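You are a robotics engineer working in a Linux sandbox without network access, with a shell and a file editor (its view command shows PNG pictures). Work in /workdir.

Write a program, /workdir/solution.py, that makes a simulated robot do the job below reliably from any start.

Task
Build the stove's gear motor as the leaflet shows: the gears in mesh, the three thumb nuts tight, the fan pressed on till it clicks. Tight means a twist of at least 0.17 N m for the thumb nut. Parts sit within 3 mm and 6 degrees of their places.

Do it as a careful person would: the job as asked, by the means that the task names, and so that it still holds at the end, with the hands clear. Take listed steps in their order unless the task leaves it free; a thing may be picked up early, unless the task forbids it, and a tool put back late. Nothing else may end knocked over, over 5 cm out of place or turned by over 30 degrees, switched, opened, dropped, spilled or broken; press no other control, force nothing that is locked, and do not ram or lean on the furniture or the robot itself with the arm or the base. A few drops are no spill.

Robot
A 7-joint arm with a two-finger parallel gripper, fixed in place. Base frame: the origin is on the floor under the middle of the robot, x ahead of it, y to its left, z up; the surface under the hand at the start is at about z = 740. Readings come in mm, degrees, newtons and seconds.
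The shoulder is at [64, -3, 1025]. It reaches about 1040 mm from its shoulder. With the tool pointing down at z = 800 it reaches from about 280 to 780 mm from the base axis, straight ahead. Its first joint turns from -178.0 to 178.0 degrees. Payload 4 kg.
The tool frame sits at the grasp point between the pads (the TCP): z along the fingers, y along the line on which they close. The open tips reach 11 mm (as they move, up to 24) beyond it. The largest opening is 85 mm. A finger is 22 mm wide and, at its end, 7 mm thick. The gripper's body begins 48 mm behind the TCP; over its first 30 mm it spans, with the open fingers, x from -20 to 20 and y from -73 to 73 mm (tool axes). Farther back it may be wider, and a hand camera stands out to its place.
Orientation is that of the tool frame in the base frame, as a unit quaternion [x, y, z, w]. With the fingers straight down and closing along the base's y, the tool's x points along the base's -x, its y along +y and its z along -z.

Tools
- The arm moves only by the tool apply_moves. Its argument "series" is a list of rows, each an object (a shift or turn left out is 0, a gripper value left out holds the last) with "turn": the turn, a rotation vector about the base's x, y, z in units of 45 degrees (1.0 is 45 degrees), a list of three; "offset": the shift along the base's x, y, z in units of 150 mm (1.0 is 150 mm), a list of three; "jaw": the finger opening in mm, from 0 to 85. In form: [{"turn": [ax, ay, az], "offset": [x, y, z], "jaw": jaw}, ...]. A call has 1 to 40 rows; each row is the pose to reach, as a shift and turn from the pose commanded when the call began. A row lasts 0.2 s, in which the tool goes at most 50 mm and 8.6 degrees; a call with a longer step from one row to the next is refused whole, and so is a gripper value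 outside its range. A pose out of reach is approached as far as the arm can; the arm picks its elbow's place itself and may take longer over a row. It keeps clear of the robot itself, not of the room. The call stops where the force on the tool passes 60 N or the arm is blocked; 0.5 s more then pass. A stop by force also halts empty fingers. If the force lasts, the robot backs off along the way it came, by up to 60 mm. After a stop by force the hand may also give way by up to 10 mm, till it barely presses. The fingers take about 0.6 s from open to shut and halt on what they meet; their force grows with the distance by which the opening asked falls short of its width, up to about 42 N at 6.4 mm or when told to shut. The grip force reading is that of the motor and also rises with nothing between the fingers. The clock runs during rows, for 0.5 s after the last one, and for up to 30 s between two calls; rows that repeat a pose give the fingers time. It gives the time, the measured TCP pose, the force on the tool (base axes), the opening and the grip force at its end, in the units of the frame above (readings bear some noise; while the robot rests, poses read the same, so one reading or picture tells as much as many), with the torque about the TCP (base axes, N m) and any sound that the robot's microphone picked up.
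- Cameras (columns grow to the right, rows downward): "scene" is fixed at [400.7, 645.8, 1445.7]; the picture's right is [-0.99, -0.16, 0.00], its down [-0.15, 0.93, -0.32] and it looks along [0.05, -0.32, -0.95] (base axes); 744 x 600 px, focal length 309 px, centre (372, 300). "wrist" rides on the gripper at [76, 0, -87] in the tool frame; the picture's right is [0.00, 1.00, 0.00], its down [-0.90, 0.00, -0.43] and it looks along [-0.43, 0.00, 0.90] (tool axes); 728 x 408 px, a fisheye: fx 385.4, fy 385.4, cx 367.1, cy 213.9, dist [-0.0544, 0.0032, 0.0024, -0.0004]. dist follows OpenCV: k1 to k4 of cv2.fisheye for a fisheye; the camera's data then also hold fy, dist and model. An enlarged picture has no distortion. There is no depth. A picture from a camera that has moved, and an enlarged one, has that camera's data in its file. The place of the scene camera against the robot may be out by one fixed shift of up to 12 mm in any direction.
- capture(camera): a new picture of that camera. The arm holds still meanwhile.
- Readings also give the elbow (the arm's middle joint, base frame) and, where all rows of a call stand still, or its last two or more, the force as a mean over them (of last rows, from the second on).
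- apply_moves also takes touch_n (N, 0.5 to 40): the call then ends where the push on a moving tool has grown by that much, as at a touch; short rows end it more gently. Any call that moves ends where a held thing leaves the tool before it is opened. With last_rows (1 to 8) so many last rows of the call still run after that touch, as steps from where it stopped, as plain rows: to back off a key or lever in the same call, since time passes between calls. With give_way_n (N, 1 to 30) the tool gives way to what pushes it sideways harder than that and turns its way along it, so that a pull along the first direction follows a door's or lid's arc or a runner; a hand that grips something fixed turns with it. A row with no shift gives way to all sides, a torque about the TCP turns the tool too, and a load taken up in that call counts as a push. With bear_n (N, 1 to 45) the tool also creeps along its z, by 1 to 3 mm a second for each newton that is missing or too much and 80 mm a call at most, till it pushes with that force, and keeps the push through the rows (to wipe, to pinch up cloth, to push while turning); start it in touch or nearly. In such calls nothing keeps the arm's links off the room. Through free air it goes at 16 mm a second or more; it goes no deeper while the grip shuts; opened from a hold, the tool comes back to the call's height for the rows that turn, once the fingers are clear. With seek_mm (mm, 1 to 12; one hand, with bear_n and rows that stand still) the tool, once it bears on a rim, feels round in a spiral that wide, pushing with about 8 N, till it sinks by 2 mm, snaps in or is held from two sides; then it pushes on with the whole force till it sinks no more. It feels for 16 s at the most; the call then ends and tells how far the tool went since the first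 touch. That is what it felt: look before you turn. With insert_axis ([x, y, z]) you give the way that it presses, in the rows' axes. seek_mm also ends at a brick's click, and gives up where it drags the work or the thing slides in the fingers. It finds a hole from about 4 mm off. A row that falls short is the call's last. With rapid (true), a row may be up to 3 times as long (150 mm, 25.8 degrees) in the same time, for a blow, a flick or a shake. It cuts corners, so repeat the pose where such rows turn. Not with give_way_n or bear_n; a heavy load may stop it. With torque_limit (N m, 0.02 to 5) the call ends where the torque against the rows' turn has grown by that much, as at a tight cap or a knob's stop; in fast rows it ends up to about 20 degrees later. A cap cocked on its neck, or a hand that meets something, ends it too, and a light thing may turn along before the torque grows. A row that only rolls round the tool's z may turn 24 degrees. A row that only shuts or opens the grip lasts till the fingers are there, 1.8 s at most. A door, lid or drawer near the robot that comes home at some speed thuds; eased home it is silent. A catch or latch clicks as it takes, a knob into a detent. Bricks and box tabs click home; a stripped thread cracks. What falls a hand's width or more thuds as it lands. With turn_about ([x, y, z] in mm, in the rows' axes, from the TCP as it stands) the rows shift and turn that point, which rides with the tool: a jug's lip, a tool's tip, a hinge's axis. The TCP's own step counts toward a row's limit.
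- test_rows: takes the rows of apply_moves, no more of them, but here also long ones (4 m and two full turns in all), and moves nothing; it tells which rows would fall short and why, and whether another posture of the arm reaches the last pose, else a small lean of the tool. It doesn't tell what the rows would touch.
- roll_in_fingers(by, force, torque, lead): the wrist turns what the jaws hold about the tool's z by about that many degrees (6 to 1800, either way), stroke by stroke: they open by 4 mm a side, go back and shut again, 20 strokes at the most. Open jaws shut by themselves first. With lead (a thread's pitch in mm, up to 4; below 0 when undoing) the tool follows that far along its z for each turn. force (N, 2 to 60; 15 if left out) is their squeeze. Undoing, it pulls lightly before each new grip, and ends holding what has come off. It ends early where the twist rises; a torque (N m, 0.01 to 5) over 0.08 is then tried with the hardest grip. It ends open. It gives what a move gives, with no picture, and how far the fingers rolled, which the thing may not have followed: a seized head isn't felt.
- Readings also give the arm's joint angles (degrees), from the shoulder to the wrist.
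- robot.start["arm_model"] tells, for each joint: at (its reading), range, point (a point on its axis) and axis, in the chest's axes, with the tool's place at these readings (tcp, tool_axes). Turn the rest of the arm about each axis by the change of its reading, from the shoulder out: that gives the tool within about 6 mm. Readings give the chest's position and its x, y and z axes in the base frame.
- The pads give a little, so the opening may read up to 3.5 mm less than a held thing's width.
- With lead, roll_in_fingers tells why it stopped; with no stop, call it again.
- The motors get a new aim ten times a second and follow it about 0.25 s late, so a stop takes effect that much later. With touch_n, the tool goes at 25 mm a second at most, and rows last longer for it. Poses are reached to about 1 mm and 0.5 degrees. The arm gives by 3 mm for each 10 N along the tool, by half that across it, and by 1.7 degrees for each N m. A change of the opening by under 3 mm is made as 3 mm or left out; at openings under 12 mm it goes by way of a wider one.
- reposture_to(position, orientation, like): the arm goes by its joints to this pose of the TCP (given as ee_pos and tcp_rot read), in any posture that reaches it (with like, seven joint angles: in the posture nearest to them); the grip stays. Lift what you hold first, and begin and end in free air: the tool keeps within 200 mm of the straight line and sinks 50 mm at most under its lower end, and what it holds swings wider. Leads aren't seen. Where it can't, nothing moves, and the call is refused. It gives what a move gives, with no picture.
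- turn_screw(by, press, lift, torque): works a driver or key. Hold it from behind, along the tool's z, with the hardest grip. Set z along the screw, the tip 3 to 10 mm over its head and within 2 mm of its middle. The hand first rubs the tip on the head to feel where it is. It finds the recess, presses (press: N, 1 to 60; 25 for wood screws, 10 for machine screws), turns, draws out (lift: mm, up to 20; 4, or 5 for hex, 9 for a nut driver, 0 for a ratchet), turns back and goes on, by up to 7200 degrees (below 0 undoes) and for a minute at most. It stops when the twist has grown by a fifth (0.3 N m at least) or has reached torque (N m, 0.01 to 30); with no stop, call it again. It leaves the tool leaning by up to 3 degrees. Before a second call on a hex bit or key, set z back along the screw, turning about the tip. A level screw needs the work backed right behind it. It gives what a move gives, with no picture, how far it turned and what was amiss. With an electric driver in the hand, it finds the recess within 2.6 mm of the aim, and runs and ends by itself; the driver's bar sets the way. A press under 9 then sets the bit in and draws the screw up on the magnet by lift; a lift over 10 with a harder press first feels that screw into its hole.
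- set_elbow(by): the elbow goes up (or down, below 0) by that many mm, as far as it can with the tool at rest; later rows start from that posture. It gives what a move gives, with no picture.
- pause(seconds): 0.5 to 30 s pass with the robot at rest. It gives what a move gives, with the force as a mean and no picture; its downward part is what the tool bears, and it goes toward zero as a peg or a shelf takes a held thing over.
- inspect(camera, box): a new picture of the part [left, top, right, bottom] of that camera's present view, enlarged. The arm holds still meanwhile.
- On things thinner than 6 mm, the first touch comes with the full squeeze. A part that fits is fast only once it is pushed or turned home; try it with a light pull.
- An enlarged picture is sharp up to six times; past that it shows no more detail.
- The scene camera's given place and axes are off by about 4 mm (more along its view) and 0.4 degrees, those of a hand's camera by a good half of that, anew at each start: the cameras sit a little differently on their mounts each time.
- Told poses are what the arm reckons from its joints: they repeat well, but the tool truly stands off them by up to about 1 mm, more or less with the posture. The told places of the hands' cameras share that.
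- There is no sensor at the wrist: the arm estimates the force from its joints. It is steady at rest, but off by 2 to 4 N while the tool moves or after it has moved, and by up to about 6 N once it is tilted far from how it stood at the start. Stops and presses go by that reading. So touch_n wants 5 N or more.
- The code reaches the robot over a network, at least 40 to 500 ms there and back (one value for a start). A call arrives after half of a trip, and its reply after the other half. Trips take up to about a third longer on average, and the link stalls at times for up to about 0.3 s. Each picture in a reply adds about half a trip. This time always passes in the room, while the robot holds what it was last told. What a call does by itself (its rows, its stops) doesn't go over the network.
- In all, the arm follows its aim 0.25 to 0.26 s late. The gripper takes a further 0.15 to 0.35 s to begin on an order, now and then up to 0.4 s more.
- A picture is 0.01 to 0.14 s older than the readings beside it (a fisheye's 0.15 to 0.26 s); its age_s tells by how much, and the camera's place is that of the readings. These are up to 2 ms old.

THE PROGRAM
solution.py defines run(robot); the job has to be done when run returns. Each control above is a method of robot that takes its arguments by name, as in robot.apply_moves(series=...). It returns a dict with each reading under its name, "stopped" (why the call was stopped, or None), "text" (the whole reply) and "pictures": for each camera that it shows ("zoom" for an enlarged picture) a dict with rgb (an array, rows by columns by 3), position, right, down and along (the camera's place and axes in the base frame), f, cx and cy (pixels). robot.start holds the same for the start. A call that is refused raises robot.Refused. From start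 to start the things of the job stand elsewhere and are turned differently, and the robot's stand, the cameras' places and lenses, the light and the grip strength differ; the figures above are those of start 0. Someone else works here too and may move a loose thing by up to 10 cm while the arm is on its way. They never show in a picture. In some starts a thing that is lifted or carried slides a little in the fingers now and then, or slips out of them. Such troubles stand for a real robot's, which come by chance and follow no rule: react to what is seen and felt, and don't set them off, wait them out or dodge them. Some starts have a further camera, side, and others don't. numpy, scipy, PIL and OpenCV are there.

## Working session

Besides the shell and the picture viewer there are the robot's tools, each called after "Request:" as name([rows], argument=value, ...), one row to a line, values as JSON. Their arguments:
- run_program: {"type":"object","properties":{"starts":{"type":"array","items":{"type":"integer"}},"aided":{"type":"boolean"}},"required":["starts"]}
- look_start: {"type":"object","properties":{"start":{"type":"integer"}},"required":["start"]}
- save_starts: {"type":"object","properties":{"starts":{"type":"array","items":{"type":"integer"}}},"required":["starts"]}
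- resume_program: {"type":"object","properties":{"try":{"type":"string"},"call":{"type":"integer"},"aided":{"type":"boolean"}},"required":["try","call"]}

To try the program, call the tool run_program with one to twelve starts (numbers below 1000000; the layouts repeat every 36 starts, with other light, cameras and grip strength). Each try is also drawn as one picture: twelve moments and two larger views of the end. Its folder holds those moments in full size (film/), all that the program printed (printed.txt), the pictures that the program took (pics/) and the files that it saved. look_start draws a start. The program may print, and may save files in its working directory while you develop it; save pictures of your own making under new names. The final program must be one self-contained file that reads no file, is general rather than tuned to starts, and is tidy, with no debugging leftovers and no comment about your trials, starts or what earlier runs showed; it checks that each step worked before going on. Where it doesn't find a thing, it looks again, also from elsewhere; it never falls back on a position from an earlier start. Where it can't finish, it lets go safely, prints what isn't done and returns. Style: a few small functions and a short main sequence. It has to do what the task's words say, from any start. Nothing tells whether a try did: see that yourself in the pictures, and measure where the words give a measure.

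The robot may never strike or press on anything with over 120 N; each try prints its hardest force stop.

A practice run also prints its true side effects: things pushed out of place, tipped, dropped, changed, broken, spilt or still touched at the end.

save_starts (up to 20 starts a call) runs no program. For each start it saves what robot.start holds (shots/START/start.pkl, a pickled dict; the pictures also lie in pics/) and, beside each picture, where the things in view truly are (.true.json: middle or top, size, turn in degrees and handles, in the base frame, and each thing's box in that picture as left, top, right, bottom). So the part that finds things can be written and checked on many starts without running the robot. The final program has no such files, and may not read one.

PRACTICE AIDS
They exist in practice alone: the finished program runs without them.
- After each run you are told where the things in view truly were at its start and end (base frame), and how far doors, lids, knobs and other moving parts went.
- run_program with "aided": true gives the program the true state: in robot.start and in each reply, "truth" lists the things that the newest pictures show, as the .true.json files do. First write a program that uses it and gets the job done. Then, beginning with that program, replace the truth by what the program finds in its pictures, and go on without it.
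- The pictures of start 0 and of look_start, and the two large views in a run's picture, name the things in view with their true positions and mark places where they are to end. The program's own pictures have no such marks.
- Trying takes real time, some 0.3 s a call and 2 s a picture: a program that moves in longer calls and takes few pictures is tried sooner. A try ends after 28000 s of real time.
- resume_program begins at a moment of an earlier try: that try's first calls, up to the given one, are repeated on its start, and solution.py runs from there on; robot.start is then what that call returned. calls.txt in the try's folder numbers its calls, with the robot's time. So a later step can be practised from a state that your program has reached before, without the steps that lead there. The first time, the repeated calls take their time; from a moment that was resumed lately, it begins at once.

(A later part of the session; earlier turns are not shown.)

View /workdir/view/a.png

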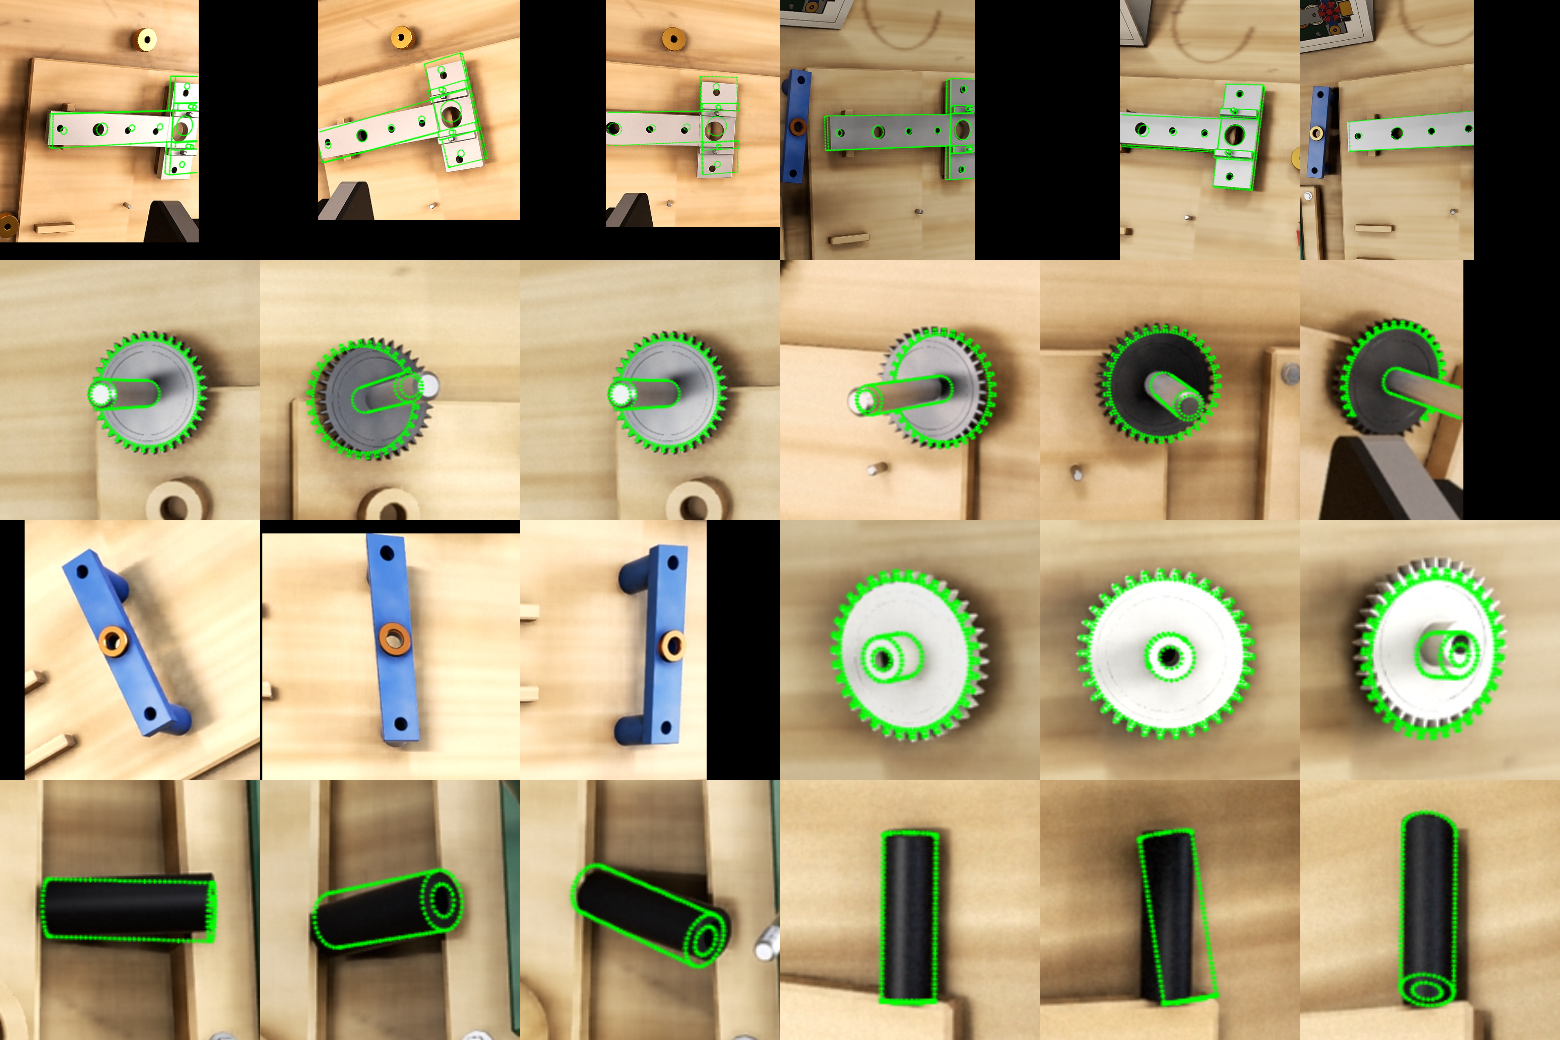

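```bash
cd /workdir; wc -l src/* dev/*.py
```

```text
    80 src/10_math.py
    89 src/20_shape.py
   150 src/30_models.py
   204 src/40_view.py
   136 src/50_spot.py
   169 src/60_arm.py
   103 src/70_plan.py
   432 src/80_job.py
    12 dev/b1.py
    47 dev/b2.py
    43 dev/bundle.py
    10 dev/c1.py
    13 dev/c2.py
     7 dev/c3.py
     7 dev/c4.py
    14 dev/c5.py
    63 dev/cal.py
    42 dev/d1.py
    33 dev/d2.py
    42 dev/ds.py
    13 dev/e1.py
    22 dev/e2.py
    34 dev/e3.py
    22 dev/e4.py
    18 dev/e5.py
    84 dev/explib.py
    33 dev/kinds0.py
    12 dev/m1.py
     7 dev/mont.py
    69 dev/r1.py
    73 dev/r2.py
    14 dev/t1.py
    13 dev/t10.py
    12 dev/t11.py
    24 dev/t12.py
     6 dev/t13.py
    17 dev/t14.py
     8 dev/t15.py
    13 dev/t16.py
     5 dev/t17.py
    12 dev/t18.py
    12 dev/t19.py
    20 dev/t2.py
     4 dev/t3.py
    13 dev/t4.py
    17 dev/t5.py
    18 dev/t6.py
    10 dev/t7.py
    21 dev/t8.py
    14 dev/t9.py
    19 dev/tri.py
    28 dev/vw.py
  2383 total
```

```bash
cd /workdir; cat src/10_math.py src/20_shape.py src/30_models.py
```

```text
import copy
import functools
import itertools

import cv2
import numpy as np
from numpy.lib.stride_tricks import sliding_window_view
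from scipy import ndimage
from scipy.spatial.transform import Rotation

# ---------------------------------------------------------------- frames (mm, degrees)

X, Y, Z = np.eye(3)
TABLE = 740.0


def unit(v):
    return v / np.maximum(np.linalg.norm(v, axis=-1, keepdims=True), 1e-12)


def frame(rot=np.eye(3), at=(0, 0, 0)):
    pose = np.eye(4)
    pose[:3, :3], pose[:3, 3] = rot, at
    return pose


def shift(x, y, z):
    return frame(at=(x, y, z))


def turn(rotvec):
    return frame(cv2.Rodrigues(np.radians(np.asarray(rotvec, float)))[0])


def inverse(pose):
    return frame(pose[:3, :3].T, -pose[:3, :3].T @ pose[:3, 3])


def carry(pose, points):
    return np.asarray(points, float) @ pose[:3, :3].T + pose[:3, 3]


def moved(pose, by):
    return shift(*by) @ pose


def nudged(pose, x):
    """The pose shifted by x[:3] and turned by x[3:6] along its own axes."""
    return pose @ frame(turn(x[3:6])[:3, :3], x[:3])


def turn_between(a, b):
    """The rotation vector, in the outer frame, that takes pose a's axes to pose b's."""
    return Rotation.from_matrix(b[:3, :3] @ a[:3, :3].T).as_rotvec(degrees=True)


def angle(a, b):
    return np.degrees(np.arccos(np.clip(unit(a) @ unit(b), -1, 1)))


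def angle_about(a, b, axis):
    return np.degrees(np.arctan2(np.cross(a, b) @ axis, a @ b - (a @ axis) * (b @ axis)))


def swing(a, b):
    """The least turn that takes direction a to direction b."""
    axis = np.cross(a, b)
    if np.linalg.norm(axis) < 1e-9:
        axis = np.cross(a, X if abs(a[0]) < 0.9 else Y)
    return turn(unit(axis) * angle(a, b))


def heading(azimuth, elevation=0.0):
    a, e = np.radians([azimuth, elevation])
    return np.array([np.cos(a) * np.cos(e), np.sin(a) * np.cos(e), np.sin(e)])


def bearing(v):
    return np.degrees(np.arctan2(v[1], v[0]))


# ---------------------------------------------------------------- shapes

class Shape:
    """Upright rods (x, y, radius, foot, top) and blocks (x0, x1, y0, y1, z0, z1) with their edges.

    rings (x, y, radius, z) and paths (lists of corners) are further edges on them;
    cores are rods that hide what is behind them but show no clean edge themselves;
    fringes are rods that neither hide nor show, round teeth and blades.
    """

    def __init__(self, rods=(), blocks=(), rings=(), paths=(), cores=(), fringes=(), pitch=1.5):
        self.pitch = pitch
        self.shafts = np.array(rods, float).reshape(-1, 5)
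        self.rods = np.array([*rods, *cores], float).reshape(-1, 5)
        self.bulk = np.array([*rods, *cores, *fringes], float).reshape(-1, 5)
        self.blocks = np.array(blocks, float).reshape(-1, 3, 2)
        rims = [(x, y, r, z) for x, y, r, *ends in rods for z in ends]
        lines = [pair for path in paths for pair in zip(path, path[1:])]
        for block in self.blocks:
            corners = np.array(list(itertools.product(*block)))
            lines += [(a, b) for a, b in itertools.combinations(corners, 2) if (a != b).sum() == 1]
        pieces = [self.ring(*ring) for ring in [*rims, *rings]] + [self.line(*pair) for pair in lines]
        self.points, self.tangents = map(np.vstack, zip(*pieces))
        self.hull = np.vstack([self.points] + [self.ring(x, y, r, z)[0] for x, y, r, *ends in [*cores, *fringes] for z in ends])
        self.low, self.high = self.hull.min(0), self.hull.max(0)

    def ring(self, x, y, r, z):
        a = np.linspace(0, 2 * np.pi, max(12, int(2 * np.pi * r / self.pitch)), endpoint=False)
        c, s = np.cos(a), np.sin(a)
        return np.c_[x + r * c, y + r * s, z + 0 * a], np.c_[-s, c, 0 * a]

    def line(self, a, b):
        a, b = np.asarray(a, float), np.asarray(b, float)
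        n = max(1, int(np.linalg.norm(b - a) / self.pitch))
        return a + np.outer((np.arange(n) + 0.5) / n, b - a), np.tile(unit(b - a), (n, 1))

    def distance(self, points):
        """How far each point is from the nearest solid; below zero inside."""
        p = points[:, None]
        rods = np.stack([np.linalg.norm(p[..., :2] - self.bulk[:, :2], axis=2) - self.bulk[:, 2],
                         np.maximum(self.bulk[:, 3] - p[..., 2], p[..., 2] - self.bulk[:, 4])], 2)
        blocks = np.maximum(self.blocks[..., 0] - p, p - self.blocks[..., 1])
        return np.hstack([np.linalg.norm(d.clip(0), axis=2) + d.max(2).clip(None, 0) for d in (rods, blocks)]).min(1)

    def nearest(self, points):
        """How near any of the points comes, up to 30 mm."""
        close = points[((points > self.low - 30) & (points < self.high + 30)).all(1)]
        return min(30, self.distance(close).min()) if len(close) else 30

    def hides(self, points, eye, skin=-0.15):
        """Which points have one of the solids, grown by skin, between them and the eye."""
        p, d = points[:, None], (eye - points)[:, None] + 1e-9
        a, b = (self.blocks[..., 0] - skin - p) / d, (self.blocks[..., 1] + skin - p) / d
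        by_block = np.minimum(a, b).max(2).clip(0) < np.maximum(a, b).min(2).clip(None, 1)
        q, flat = p[..., :2] - self.rods[:, :2], (d[..., :2] ** 2).sum(2)
        mid = -(q * d[..., :2]).sum(2) / flat
        half = np.sqrt((mid ** 2 - ((q ** 2).sum(2) - (self.rods[:, 2] + skin) ** 2) / flat).clip(0))
        a, b = (self.rods[:, 3] - skin - p[..., 2]) / d[..., 2], (self.rods[:, 4] + skin - p[..., 2]) / d[..., 2]
        enter = np.maximum(mid - half, np.minimum(a, b)).clip(0)
        leave = np.minimum(mid + half, np.maximum(a, b)).clip(None, 1)
        return by_block.any(1) | (enter < leave).any(1)

    def edges(self, eye, every=1):
        """The edge points that show from the eye, with their tangents."""
        pieces = [(self.points, self.tangents)]
        for x, y, r, foot, top in self.shafts:
            away = np.hypot(eye[0] - x, eye[1] - y)
            if away > 1.5 * r:
                for side in (-1, 1):
                    a = np.arctan2(eye[1] - y, eye[0] - x) + side * np.arccos(r / away)
                    xy = (x + r * np.cos(a), y + r * np.sin(a))
                    pieces.append(self.line((*xy, foot), (*xy, top)))
        points, tangents = (np.vstack(piece)[::every] for piece in zip(*pieces))
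        shown = ~self.hides(points, eye)
        return points[shown], tangents[shown]



def clearance(shape, pose, things):
    """How near the shape, at that pose, comes to the table or to one of the things (shape, pose)."""
    points = carry(pose, shape.hull)
    low, high = points.min(0) - 30, points.max(0) + 30
    gaps = [points[:, 2].min() - TABLE]
    for other, place in things:
        theirs = carry(place, other.hull)
        if (theirs.max(0) > low).all() and (theirs.min(0) < high).all():
            gaps += [other.nearest(carry(inverse(place), points)), shape.nearest(carry(inverse(pose), theirs))]
    return min(gaps)

# ---------------------------------------------------------------- the things

class Kind:
    """A kind of part, in a frame with z along its axis and the origin at its foot.

    period is the turn about z after which it looks the same (0 if round); tint tells which colours it may have.
    """

    def __init__(self, name, spec, tint, flesh, period=0, flips=False):
        self.name, self.tint, self.flesh, self.period, self.flips = name, tint, np.array(flesh, float), period, flips
        self.shape = Shape(**spec)
        self.middle = (self.shape.low + self.shape.high) / 2 * ((1, 1, 1) if period == 360 else Z)
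        self.size = 2 * np.linalg.norm(self.shape.hull - self.middle, axis=1).max()
        blurred = dict(paths=(), rings=[*spec["rings"], (0, 0, spec["fringes"][0][2] - 2, spec["fringes"][0][3] + 2)]) if 0 < period < 20 else {}
        self.sketch = Shape(**{**spec, **blurred}, pitch=self.size / 14)

    def attitudes(self, most_tilt, step=15):
        """Turns that cover the ways in which it may lie."""
        return [turn(heading(azimuth) * tilt) @ turn(Z * yaw)
                for tilt in range(0, min(most_tilt, 90 if self.flips else 180) + 1, step)
                for azimuth in np.linspace(0, 360, max(1, round(360 * np.sin(np.radians(tilt)) / step)), endpoint=False)
                for yaw in range(0, max(int(self.period), 1), 10)]

    def apart(self, a, b):
        """About how far (mm) its surface lies apart in the two poses."""
        lean = angle(a[:3, 2], b[:3, 2])
        spin = self.period and abs((angle_about(a[:3, 0], b[:3, 0], a[:3, 2]) + self.period / 2) % self.period - self.period / 2)
        turned = (min(lean, 180 - lean) if self.flips else lean) + spin
        return np.linalg.norm(carry(a, self.middle) - carry(b, self.middle)) + np.radians(turned) * self.size / 2


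def circle(radius, z, n=12):
    return [heading(a) * radius + Z * z for a in np.arange(n) * 360 / n]


def gear(teeth, root, face, hub, top, end, pinion):
    """A toothed wheel with a hub above its face, whose end shows a ring (radius, z), and a pinion or stub below."""
    flanks = [carry(turn(Z * a), [(root + 0.3, 0.8 * side, face - 0.5), (root + 3.3, 0.35 * side, face - 0.7)])
              for a in np.arange(teeth) * 360 / teeth for side in (-1, 1)]
    under = face - 6.5
    return dict(rods=[(0, 0, hub, face, top)], cores=[(0, 0, root - 0.3, under, face - 0.2), (0, 0, 6, 0, under)], paths=flanks,
                rings=[(0, 0, root, face - 0.5), (0, 0, *end), (0, 0, 6, 0)],
                fringes=[(0, 0, root + 3.5, under, face), (0, 0, pinion, 0, under)])


def black(r, g, b):
    return np.maximum(r, b) < 105


def blue(r, g, b):
    return b > 1.15 * r + 5


def red(r, g, b):
    return (r > 1.5 * g) & (g < 1.35 * b + 15)


def grey(r, g, b):
    return r < 1.15 * b + 5


def green(r, g, b):
    return (g + 6 > 1.08 * (r + 6)) & (g > b)


def wooden(r, g, b):
    return (r > g) & (g + 6 > 1.05 * (b + 6)) | (r > 244)


def golden(r, g, b):
    return (b < 0.45 * r) | (g > 0.94 * r) & (b < 0.75 * r)


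POSTS, MOTOR = (36.2, 72.45), 105.7
STUDS = [(-44, 0, 66.7), (MOTOR, 44, 102), (MOTOR, -44, 102)]

BUSH = Kind("bush", dict(rods=[(0, 0, 9, 0, 7.6), (0, 0, 11.9, 7.6, 14)], rings=[(0, 0, 7.05, 14.45), (0, 0, 6.3, 0)]),
            golden, circle(9.5, 14) + circle(7.5, 0))
OUTPUT = Kind("output gear", gear(36, 24.9, 19.6, 6, 78.6, (4.2, 80.4), 6),
              grey, circle(16, 17) + [Z * z for z in range(30, 80, 10)], 10)
BRASS = Kind("brass gear", gear(36, 25, 15.8, 7, 35.3, (3.7, 35.6), 10.4), golden, circle(16, 14), 10)
NYLON = Kind("nylon gear", gear(34, 23.7, 14.6, 6.9, 26, (3.3, 26.3), 10.4), grey, circle(15, 13), 360 / 34)
SLEEVE = Kind("sleeve", dict(rods=[(0, 0, 7.9, 0.2, 50.3)], rings=[(0, 0, 4.3, 50.6), (0, 0, 4.3, -0.1)]),
              black, [p for z in range(5, 50, 10) for p in circle(4, z, 4)], flips=True)
TOP = Kind("top plate", dict(
    blocks=[(-56, 89.1, -17, 17, 0, 7.4), (89.1, 129.65, -54.8, 54.8, 0, 7.4),
            (89.1, 129.65, 17.45, 25.6, 7.4, 13.75), (89.1, 129.65, -25.6, -17.45, 7.4, 13.75)],
    rods=[(MOTOR, y, 2.25, 13.75, 20) for y in (-21.8, 21.8)],
    rings=[*[(x, y, 3.4, 7.5) for x, y, _ in STUDS], *[(x, 0, 3.4, 7.5) for x in POSTS], (0, 0, 6.4, 7.5), (MOTOR, 0, 11, 7.5)]),
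    grey, [(x, y, 8) for x in range(-40, 90, 20) for y in (-10, 10)] + [(x, y, 8) for x in (95, 120) for y in (-40, 40)], 360)
ROTOR = Kind("rotor", dict(
    rods=[(0, 0, 2.96, 70.1, 78.45), (0, 0, 3.96, 52.9, 70.1), (0, 0, 13, 34.6, 51.55), (0, 0, 13, 28.2, 31.7)],
    cores=[(0, 0, 11, 31.7, 34.6), (0, 0, 10.3, 20.8, 28.2), (0, 0, 4.5, 0, 20.8)], fringes=[(0, 0, 9, 0, 9)],
    rings=[(0, 0, 11.8, 52.9), (0, 0, 13, 36.8), (0, 0, 1.95, 79.4), (0, 0, 10.3, 20.8)]),
    grey, circle(8, 50, 6) + circle(8, 38, 6) + circle(8, 26, 6) + [Z * 4, Z * 60])
COIL = Kind("coil", dict(
    blocks=[(-18.95, 19.9, -28.9, 28.9, 0.2, 17.7), (19.9, 40.7, 17.15, 28.9, 0.2, 17.7), (19.9, 40.7, -28.9, -17.15, 0.2, 17.7),
            (22, 48, 15.35, 17.15, -4.7, 23.3), (22, 48, -17.15, -15.35, -4.7, 23.3)],
    cores=[(35, y, 10, -2, 21) for y in (-6, 6)], rings=[(0, 0, 14, 17.8), (0, 21.6, 3.15, 17.8), (0, -21.6, 3.15, 17.8)]),
    black, [(x, y, z) for x in (-12, 12, 32) for y in (-23, 23) for z in (4, 15)], 360)
BRIDGE = Kind("bridge", dict(blocks=[(-9.9, 9.9, -52.85, 52.85, 26.8, 34.3)],
                             rods=[(0, 44, 8.95, 0, 26.8), (0, -44, 8.95, 0, 26.8), (0, 0, 8.15, 34.3, 38.2)],
                             rings=[(0, 44, 3.6, 34.35), (0, -44, 3.6, 34.35), (0, 0, 4.9, 38.45)]),
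              blue, [(x, y, 31) for x in (-6, 6) for y in (-48, -32, -18, 18, 32, 48)] + [(0, 44, 10), (0, -44, 10)], 180)
NUT = Kind("nut", dict(rods=[(0, 0, 8, 0, 5), (0, 0, 12.45, 5, 14.1)], rings=[(0, 0, 3.35, 14.3), (0, 0, 3.5, 0)]),
           golden, circle(9, 14) + circle(9, 7))
FAN = Kind("fan", dict(rods=[(0, 0, 8, 10.5, 18.6)], cores=[(0, 0, 7, 0, 10.5)], rings=[(0, 0, 7, 19.8)], fringes=[(0, 0, 23.3, 0.5, 7.3)],
                       paths=[carry(turn(Z * a), [(6.5, -1.85, 2), (22.5, -8.3, 0.8), (22.4, 8.7, 6.9), (6.5, 2.1, 7)])
                              for a in range(0, 360, 60)]), red, circle(17, 4, 6) + circle(4, 18, 4), 60)

PLATE, BOARD = TABLE + 24, TABLE + 12
BASE = Shape(
    rods=[(0, 0, 12.85, 0, 7.45), (POSTS[0], 0, 5.9, 0, 13.75), (POSTS[1], 0, 5.9, 0, 22.75), (POSTS[0], 0, 2.92, 13.75, 55.5),
          (POSTS[1], 0, 2.92, 22.75, 55.5), *[(x, y, 2.92, 0, top - 1.5) for x, y, top in STUDS]],
    blocks=[(-58, 131.9, -56, 56, -4.5, -1.8)], fringes=[(x, y, 3, 0, top) for x, y, top in STUDS],
    rings=[(0, 0, 9.45, 7.45), *[(x, y, 5.55, 1) for x in (-46, 66) for y in (-46, 46)]], pitch=2)
BASE_MIDDLE = 37.0
PLINTH = Shape(blocks=[(-80, 154, -70, 70, -24, -6), (-57, 131, -55, 55, -6, 0)],
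               fringes=[(x, y, 6, 0, 4) for x in (-46, 66) for y in (-46, 46)], pitch=3)
PEG_BOARD = Shape(
    blocks=[(-129.5, 129.5, -104, 104, -12, 0)],
    rods=[(-85, 47.8, 13.9, 0, 14.5), (101.8, -58, 17.9, 0, 29.5), (-99.5, -58, 5, 0, 8), (-0.5, 47.8, 2.2, 0, 12),
          (85, 47.8, 2.2, 0, 12), *[(x, -58, 2.2, 0, 12) for x in (-50, -2, 46)]],
    rings=[(-85, 47.8, 6.5, 14.5), (101.8, -58, 10.9, 29.5)], pitch=2.5)
PARTS_BOARD = Shape(
    blocks=[(-139, 139, -139.5, 139.5, -12, 0), (-121, -76, -44, -36, 0, 8), (-121, -76, -88, -80, 0, 8),
            (-102.5, -93, 48, 100, 0, 12)],
    rods=[(-6.4, y, 2.2, 0, 12) for y in (-18, -106)], pitch=2.5)
LEAFLET = Shape(blocks=[(-205, 205, 0, 3, 0, 300)], pitch=3)
LEAFLET_LEAN = turn(X * -28)
for k, t in ((BUSH, 180), (OUTPUT, 120), (BRASS, 30), (NYLON, 30), (SLEEVE, 90), (TOP, 0), (ROTOR, 15), (COIL, 30), (BRIDGE, 15), (NUT, 180), (FAN, 30)):
    k.usual_tilt = t
PARTS = [BUSH, OUTPUT, BRASS, NYLON, SLEEVE, SLEEVE, SLEEVE, TOP, ROTOR, COIL, BRIDGE, NUT, NUT, NUT, FAN]
DEBUG = None

# Where the pads may take each kind: the point between them, the azimuths of the hand, the width, how far the tips pass it.
HOLDS = {
    BUSH: [((0, 0, 11), [0], 24, (6, 2.5)), ((0, 0, 3.7), [0], 18, (5, 2.5))],
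    OUTPUT: [((0, 0, z), [0], 12, (14, 5)) for z in (45, 60)],
    BRASS: [((0, 0, 27), [0], 14, (8, 4)), ((0, 0, 12.5), [0], 57, (8, 4))],
    NYLON: [((0, 0, 21.5), [0], 14, (4.5, 2.5)), ((0, 0, 11.5), [0], 54.5, (8, 4))],
    SLEEVE: [((0, 0, z), [0], 16, (7, 4)) for z in (42, 30)],
    TOP: [((66, 0, 4), [0, 180], 34, (7, 4)), *[((109.4, y, 4), [90, 270], 40.6, (7, 4)) for y in (-42, 42)]],
    ROTOR: [((0, 0, 43), [0], 26, (8, 4))],
    COIL: [((22, 0, 9), [0, 180], 58, (7, 4)), *[((10.9, y, 9), [90, 270], 59.7, (2.5, -3)) for y in (-26, 26)]],
    BRIDGE: [((0, 0, 30.5), [90, 270], 20, (5, 3)), *[((0, 44, z), [0, 180], 18, (4, 2.5)) for z in (7, 12)]],
    NUT: [((0, 0, 9.7), [0], 25, (6, 3))],
    FAN: [((0, 0, 15), [0], 16, (5, 2.5)), ((0, 0, 4), [0], 46.6, (6, 2.5))],
}
```

```bash
cd /workdir; cat src/40_view.py
```

```text
# ---------------------------------------------------------------- pictures and edge fitting

class View:
    """An undistorted picture, the place of its camera and the things (shape, pose) known to be in the way."""

    def __init__(self, picture, mount=np.eye(4), screens=()):
        axes = np.column_stack([picture[name] for name in ("right", "down", "along")])
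        self.told = frame(Rotation.from_matrix(axes).as_matrix(), picture["position"])
        self.pose = self.told @ mount
        self.f, self.centre = picture["f"], np.array([picture["cx"], picture["cy"]]) - 0.5
        self.rgb, self.screens, self.blurs = np.ascontiguousarray(picture["rgb"]), list(screens), {}

    @property
    def eye(self):
        return self.pose[:3, 3]

    @property
    def middle(self):
        """The direction in which the picture's middle lies."""
        return unit(self.pose[:3, :3] @ [*(np.array(self.rgb.shape[1::-1]) / 2 - self.centre), self.f])

    def behind(self, things):
        """The same view with further things in the way."""
        view = copy.copy(self)
        view.screens = self.screens + list(things)
        return view

    def project(self, points):
        local = (points - self.eye) @ self.pose[:3, :3]
        return self.centre + self.f * local[..., :2] / np.maximum(local[..., 2:], 1)

    def scale(self, point):
        """Pixels to the millimetre at that point."""
        return self.f / max((point - self.eye) @ self.pose[:3, 2], 1)

    def shows(self, points, margin=3):
        uv = self.project(points)
        seen = ((uv > margin) & (uv < np.array(self.rgb.shape[1::-1]) - margin)).all(-1)
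        for shape, pose in self.screens:
            back = inverse(pose)
            seen &= ~shape.hides(carry(back, points), carry(back, self.eye), 0.3)
        return seen

    def tones(self, blur):
        level = max(0, round(2 * np.log2(blur / 0.8)))
        if level not in self.blurs:
            self.blurs[level] = cv2.GaussianBlur(np.sqrt((self.rgb + np.float32(8)) / 263), (0, 0), 0.8 * 2 ** (level / 2))
        return self.blurs[level]

    def outline(self, shape, pose, every=1):
        """The shape's edge points that show (in its own frame), their pixels and their normals."""
        points, tangents = shape.edges(carry(inverse(pose), self.eye), every)
        seen = self.shows(carry(pose, points))
        points, tangents = points[seen], tangents[seen]
        uv = self.project(carry(pose, points))
        along = unit(self.project(carry(pose, points + 0.1 * tangents)) - uv)
        return points, uv, along[:, ::-1] * (1, -1)

    def snap(self, uv, normals, reach):
        """How far along each normal (pixels, within reach) the picture's edge lies, and how clear it is (0 to 1)."""
        if not len(uv):
            return np.zeros(0), np.zeros(0)
        step, ticks = max(0.5, reach / 8), np.arange(-10, 11)
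        span = max(step, 1.0)
        grid = (uv[:, None, None] + normals[:, None, None] * (ticks * step)[:, None, None]
                + (normals[:, ::-1] * (1, -1))[:, None, None] * np.array([-1.5, 0, 1.5])[:, None] * span)
        taps = cv2.remap(self.tones(0.8 * span), grid.reshape(len(uv), -1, 2).astype(np.float32), None,
                         cv2.INTER_LINEAR, borderMode=cv2.BORDER_REPLICATE)
        profile = taps.reshape(len(uv), len(ticks), 3, 3).mean(2)
        slope = np.linalg.norm(profile[:, 2:] - profile[:, :-2], axis=2) * span / step
        before, peak, after = slope[:, :-2], slope[:, 1:-1], slope[:, 2:]
        clear = peak ** 2 / (peak ** 2 + 0.05 ** 2) * ((peak >= before) & (peak > after))
        best = (clear * peak ** 0.25 * np.exp(-0.5 * (ticks[2:-2] * step / (0.7 * reach)) ** 2)).argmax(1)
        before, peak, after, clear = (a[np.arange(len(uv)), best] for a in (before, peak, after, clear))
        between = 0.5 * (after - before) / np.maximum(2 * peak - before - after, 1e-6)
        return (ticks[2:-2][best] + between.clip(-0.5, 0.5)) * step, clear


def adjust(pairs, place, spread, reaches, x=None):
    """The parameters x that lay each (view, shape) of pairs, at the poses place(x), on its picture's edges.

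    spread tells how far each parameter may be from zero; reaches, how far (mm) to look for edges in each round.
    """
    spread = np.asarray(spread, float)
    x = np.zeros(len(spread)) if x is None else x
    for reach in reaches:
        found = []
        for (view, shape), pose in zip(pairs, place(x)):
            points, uv, normals = view.outline(shape, pose, 1 if reach < 1.5 else 2)
            scale = view.scale(pose[:3, 3])
            off, clear = view.snap(uv, normals, max(reach * scale, 1.5))
            found.append((view, points, normals / scale, ((uv * normals).sum(1) + off) / scale, clear))

        def misses(x):
            return np.concatenate([(view.project(carry(pose, points)) * normals).sum(1) - aim
                                   for (view, points, normals, aim, _), pose in zip(found, place(x))])

        miss, clear = misses(x), np.concatenate([f[4] for f in found])
        slopes = np.column_stack([(misses(x + d) - miss) / 0.01 for d in 0.01 * np.eye(len(x))])
        change = np.zeros(len(x))
        for width in (0.6 * reach, 0.35 * reach, 0.25 * reach):
            weight = clear / (1 + ((miss + slopes @ change) / width) ** 2) ** 2 / (0.4 + 0.5 * reach) ** 2
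            change = -np.linalg.solve(slopes.T * weight @ slopes + np.diag(spread ** -2.0),
                                      slopes.T * weight @ miss + x / spread ** 2)
        x = x + change
    return x


def borne_out(view, shape, pose, within=0.45):
    """For each of the shape's edge points that should show, how surely (0 to 1) the picture has an edge there."""
    _, uv, normals = view.outline(shape, pose)
    slack = max(within * view.scale(pose[:3, 3]), 1.0)
    off, clear = view.snap(uv, normals, 2.5 * slack)
    return clear * np.exp(-0.5 * (off / slack) ** 4)


PLAY = 0.5


class Fit:
    """The pose, shifted and turned along the axes of the frame about, at which the shape fits the pictures best.

    share is the part of its edges that they bear out; weight also grows with the number of these.
    Each picture may be off by a little; with lead, the first is taken as it is.
    """

    def __init__(self, views, shape, pose, about, spread, reaches=(3, 2, 1.5, 1, 0.7, 0.5), lead=False):
        plays = [1e-3] + [1.0] * (len(views) - 1) if lead or len(views) == 1 else [PLAY] * len(views)

        def place(x):
            self.pose = nudged(about, x) @ inverse(about) @ pose
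            return [moved(self.pose, view.pose[:3, :2] @ off) for view, off in zip(views, x[6:].reshape(-1, 2))]

        x = adjust([(view, shape) for view in views], place, [*spread, *np.repeat(plays, 2)], reaches)
        marks = [borne_out(view, shape, seen) for view, seen in zip(views, place(x))]
        self.views, self.shares, marks = views, [m.sum() / (len(m) + 5) for m in marks], np.concatenate(marks)
        self.share = marks.sum() / (len(marks) + 10)
        self.weight = (self.share - 0.25) * np.sqrt(len(marks) / len(views))


def tinted(rgb, tint):
    return tint(*np.moveaxis(rgb.astype(np.float32), -1, 0)).astype(np.float32)


def facing(view, point, mm, half):
    """The view as a camera would have it that looks straight at the point, with mm to the pixel, 2 * half across."""
    rot = (swing(view.pose[:3, 2], point - view.eye) @ view.pose)[:3, :3]
    f = np.linalg.norm(point - view.eye) / mm
    source = np.array([[view.f, 0, view.centre[0]], [0, view.f, view.centre[1]], [0, 0, 1]])
    warp = source @ view.pose[:3, :3].T @ rot @ np.linalg.inv([[f, 0, half], [0, f, half], [0, 0, 1]])
    smooth = cv2.GaussianBlur(view.rgb, (0, 0), max(0.3, 0.4 * mm * view.scale(point)))
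    rgb = cv2.warpPerspective(smooth, warp, (2 * half, 2 * half), flags=cv2.INTER_LINEAR | cv2.WARP_INVERSE_MAP,
                              borderMode=cv2.BORDER_REPLICATE)
    return View(dict(right=rot[:, 0], down=rot[:, 1], along=rot[:, 2], position=view.eye, f=f,
                     cx=half + 0.5, cy=half + 0.5, rgb=rgb))


def edge_layers(view):
    """How clear an edge there is in each of eight directions, at half the picture's size."""
    dx, dy = (cv2.Sobel(view.tones(0.8), -1, *order) / 4 for order in ((1, 0), (0, 1)))
    cross, odd = 2 * (dx * dy).sum(2), (dx * dx - dy * dy).sum(2)
    power, direction = np.hypot(cross, odd), np.arctan2(cross, odd)
    clear = power / (power + 0.06 ** 2)
    layers = np.array([cv2.GaussianBlur(cv2.dilate(clear * np.cos(direction - k * np.pi / 4).clip(0) ** 2, np.ones((3, 3))),
                                        (0, 0), 1.3)[::2, ::2] for k in range(8)], np.float32)
    return layers - 0.6 * layers.mean(0)


def search(views, kind, around, radius, attitudes, keep=6):
    """The likeliest rough poses of a thing of that kind, in one of the attitudes, at rest within radius of the point."""
    cell = kind.size / 36
    slide, margin = int((radius + 25) / cell), int(0.62 * kind.size / cell) + 2
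    across = np.arange(-radius, radius + 0.1, cell)
    heights = np.arange(TABLE, TABLE + 30 + kind.size / 2, 1.5 * cell)
    spots = np.stack(np.meshgrid(heights, around[0] + across, around[1] + across, indexing="ij")[::-1], -1)[..., [1, 0, 2]]
    patches = []
    for view in views:
        patch = facing(view, around, cell / 2, 2 * (slide + margin))
        layers = np.concatenate([edge_layers(patch), tinted(patch.rgb, kind.tint)[None, ::2, ::2]])
        cells = np.rint((patch.project(spots) - patch.centre) / 2 + slide).astype(int).clip(0, 2 * slide - 1)
        patches.append((patch, sliding_window_view(layers, (2 * slide, 2 * slide), (1, 2)), cells[..., 1] * 2 * slide + cells[..., 0]))
    found = []
    for attitude in attitudes:
        pose = shift(*around) @ attitude @ shift(*-kind.middle)
        feet = heights - around[2] + carry(pose, kind.shape.hull)[:, 2].min() - TABLE
        levels = np.flatnonzero((feet > -cell) & (feet < 26 + cell))
        total = np.zeros((len(levels), len(across), len(across)), np.float32)
        for patch, windows, cells in patches:
            _, uv, normals = patch.outline(kind.sketch, pose)
            bins = np.rint(np.arctan2(normals[:, 1], normals[:, 0]) * 8 / np.pi).astype(int) % 8
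            u, v = (np.rint(uv / 2).astype(int) - slide).clip(0, 2 * margin).T
            score = windows[bins, v, u].sum(0) / (len(uv) + 5)
            u, v = (np.rint(patch.project(carry(pose, kind.flesh)) / 2).astype(int) - slide).clip(0, 2 * margin).T
            total += (score + 0.4 * windows[8, v, u].mean(0)).ravel()[cells[levels]]
        if total.size:
            level, i, j = np.unravel_index(total.argmax(), total.shape)
            found.append((total.max(), moved(pose, spots[levels[level], i, j] - around)))
    best = []
    for _, pose in sorted(found, key=lambda f: -f[0]):
        if len(best) < keep and all(kind.apart(pose, other) > 3.5 * cell for other in best):
            best.append(pose)
    return best
```

```bash
cd /workdir; cat src/50_spot.py
```

```text
# ---------------------------------------------------------------- finding things

def lattice(xs, ys, step):
    return np.stack(np.meshgrid(np.arange(*xs, step), np.arange(*ys, step), [0.0], indexing="ij"), -1)[:, :, 0]


def laid_flat(view, image, grid):
    """The image's values at the grid's points; NaN where they don't show."""
    values = cv2.remap(image, view.project(grid).astype(np.float32), None, cv2.INTER_LINEAR)
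    return np.where(view.shows(grid.reshape(-1, 3)).reshape(values.shape), values, np.nan)


def best_match(grid, plans, stamps, yaws):
    """The pose at which each stamp's points cover most of its plan, and the product of the shares."""
    axes = np.array([grid[1, 0] - grid[0, 0], grid[0, 1] - grid[0, 0]])
    best = 0, None
    for yaw in yaws:
        score = 1
        for plan, stamp in zip(plans, stamps):
            cells = np.rint(carry(turn(Z * yaw), stamp.reshape(-1, 3)) @ axes.T / (axes[0] @ axes[0])).astype(int)
            kernel = np.zeros([2 * abs(cells).max() + 1] * 2, np.float32)
            np.add.at(kernel, tuple(cells.T + len(kernel) // 2), 1 / len(cells))
            score = score * cv2.filter2D(np.nan_to_num(plan), -1, kernel, borderType=cv2.BORDER_CONSTANT)
        if score.max() > best[0]:
            best = score.max(), shift(*grid.reshape(-1, 3)[score.argmax()]) @ turn(Z * yaw)
    return best


def spot_base(view):
    """How well the picture shows a green plate in a wooden frame, and roughly where, with the robot at its -y."""
    grid, block = lattice((-400, 1000), (-1000, 1000), 4) + Z * PLATE, lattice((-114, 115), (-70, 71), 4)
    inner = (abs(block) < (92, 54, 1)).all(2)
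    smooth = cv2.GaussianBlur(view.rgb, (0, 0), 0.8)
    plans = [laid_flat(view, tinted(smooth, tint), grid) for tint in (green, wooden)]
    score, middle = best_match(grid, plans, [block[inner], block[~inner]], range(0, 180, 4))
    if middle is None:
        return 0, None
    return score, middle @ turn(Z * 180 * (carry(inverse(middle), SHOULDER)[1] > 0)) @ shift(-BASE_MIDDLE, 0, 0)


def calibrate(views, base):
    """The base's pose and the hand camera's true seat on its mount, from pictures taken all round the base."""
    def place(x):
        return [view.pose @ inverse(moved(nudged(view.told, x[6:12]), play)) @ nudged(base, x[:6])
                for view, play in zip(views, x[12:].reshape(-1, 3))]

    spread = [8, 8, 0.1, 0.02, 0.02, 4, 2.5, 2.5, 2.5, 0.2, 0.2, 0.2] + [0.25] * (3 * len(views))
    x = adjust([(view, BASE) for view in views], place, spread, (7, 6, 5, 4, 3, 2.5, 2, 1.5, 1, 1, 0.7, 0.5, 0.5))
    mount = nudged(np.eye(4), x[6:12])
    for view in views:
        view.pose = view.told @ mount
    return nudged(base, x[:6]), mount


def clutter(views, grid, known=()):
    """How thick the edges lie at the grid's points in every picture, leaving out those of the known (shape, pose)."""
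    plans = []
    for view in views:
        scale = view.scale(view.eye + view.middle * (view.eye[2] - TABLE) / -view.middle[2])
        power = sum((cv2.Sobel(view.tones(0.35 * scale), -1, *order) * 0.11 * max(scale, 2.3)) ** 2 for order in ((1, 0), (0, 1))).sum(2)
        told = np.zeros(power.shape, np.uint8)
        for shape, pose in known:
            rims = carry(pose, shape.hull)
            for u, v in view.project(rims[view.shows(rims)]).astype(int):
                cv2.circle(told, (u, v), int(3.5 * scale), 1, -1)
        plans.append(laid_flat(view, cv2.GaussianBlur(power / (power + 0.16 ** 2) * (1 - told), (0, 0), 4 * scale), grid))
    return np.where(np.isfinite(plans).sum(0) > 1, np.fmin.reduce(plans), 0).astype(np.float32)


def find_fixtures(views, base):
    """The two boards and the leaflet as (shape, pose), and how far the table's edge is in front of the base."""
    grid = carry(base, lattice((-560, 640), (-330, 330), 2))
    grid[..., 2] = BOARD
    busy = clutter(views, grid, [(BASE, base), (PLINTH, base)]).clip(0, 0.15) / 0.15
    yaws, found = bearing(base[:3, 0]) + np.arange(-30, 31, 2), []
    for board in (PEG_BOARD, PARTS_BOARD):
        _, pose = best_match(grid, [busy], [board.points[board.points[:, 2] == 0]], yaws)
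        showing = [view for view in views if view.shows(carry(pose, board.points)).mean() > 0.2]
        found.append((board, Fit(showing, board, pose, pose, (5, 5, 0.01, 0.01, 0.01, 3), (5, 4, 3, 2, 1.5, 1)).pose))
    print_area, before = lattice((-200, 201), (0, 25), 4), lattice((-230, 231), (-24, -7), 4)
    beside = lattice((-250, 251), (0, 25), 4)
    _, foot = best_match(grid, [busy, 1 - busy], [print_area, np.vstack([before.reshape(-1, 3), *[beside[abs(beside[..., 0]) > 222]] * 5])], yaws)
    found.append((LEAFLET, foot @ shift(0, 0, TABLE - BOARD) @ LEAFLET_LEAN))
    return found, 330 - 2 * np.median(busy[:, :80], 0).argmax()


def tint_share(views, kind, pose):
    shares = []
    for view in views:
        points = carry(pose, kind.flesh)
        u, v = view.project(points[view.shows(points)]).astype(int).T
        shares.extend(tinted(view.rgb[v, u], kind.tint))
    return sum(shares) / (len(shares) + 1)


def best_views(views, spot):
    showing = (view for view in views if view.shows(spot[None], 25)[0])
    return sorted(showing, key=lambda view: angle(spot - view.eye, view.middle))[:3]


def fits_at(views, kind, spot, most_tilt, things):
    """The ways in which a part of that kind, at rest over the spot, could account for the pictures."""
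    rough = search(views, kind, spot, kind.size / 2 + 8, kind.attitudes(most_tilt), 3)
    for pose in rough + [pose @ turn(Z * kind.period / 2) for pose in rough if 0 < kind.period < 20]:
        fit = Fit(views, kind.shape, pose, shift(*carry(pose, kind.middle)), (10, 10, 10, 15, 15, 15),
                  (kind.size / 25 + 1, 2, 1.5, 1, 0.7, 0.5))
        fit.kind = kind
        fit.tint = tint_share(views, kind, fit.pose)
        fit.gap = clearance(kind.shape, fit.pose, things)
        if fit.tint > 0.2 and abs(fit.gap) < 5:
            yield fit


def find_parts(views, grid, wanted, things, least_share=0.5):
    """Fits of as many of the wanted kinds as the pictures show on the grid, apart from the known things."""
    found, wanted = [], list(wanted)
    for thorough in (False, True):
        if not wanted:
            break
        busy = cv2.GaussianBlur(clutter(views, grid, things + [(fit.kind.shape, fit.pose) for fit in found]), (0, 0), 3)
        while wanted and busy.max() > 0.02:
            spot = grid.reshape(-1, 3)[busy.argmax()]
            near = best_views(views, spot)
            others = things + [(fit.kind.shape, fit.pose) for fit in found]
            fits = [fit for kind in dict.fromkeys(wanted) if len(near) > 1
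                    for fit in fits_at(near, kind, spot, 180 if thorough else kind.usual_tilt, others)]
            busy[np.linalg.norm(grid - spot, axis=2) < 20] = 0
            best = max((fit for fit in fits if fit.share > least_share), key=lambda fit: fit.weight, default=None)
            if DEBUG: DEBUG(spot, best, fits, thorough)
            if best:
                found.append(best)
                wanted.remove(best.kind)
                close = np.linalg.norm(grid - carry(best.pose, best.kind.middle), axis=2) < best.kind.size / 2 + 30
                busy[close] *= best.kind.shape.distance(carry(inverse(best.pose), grid[close])) > 16
    return found
```

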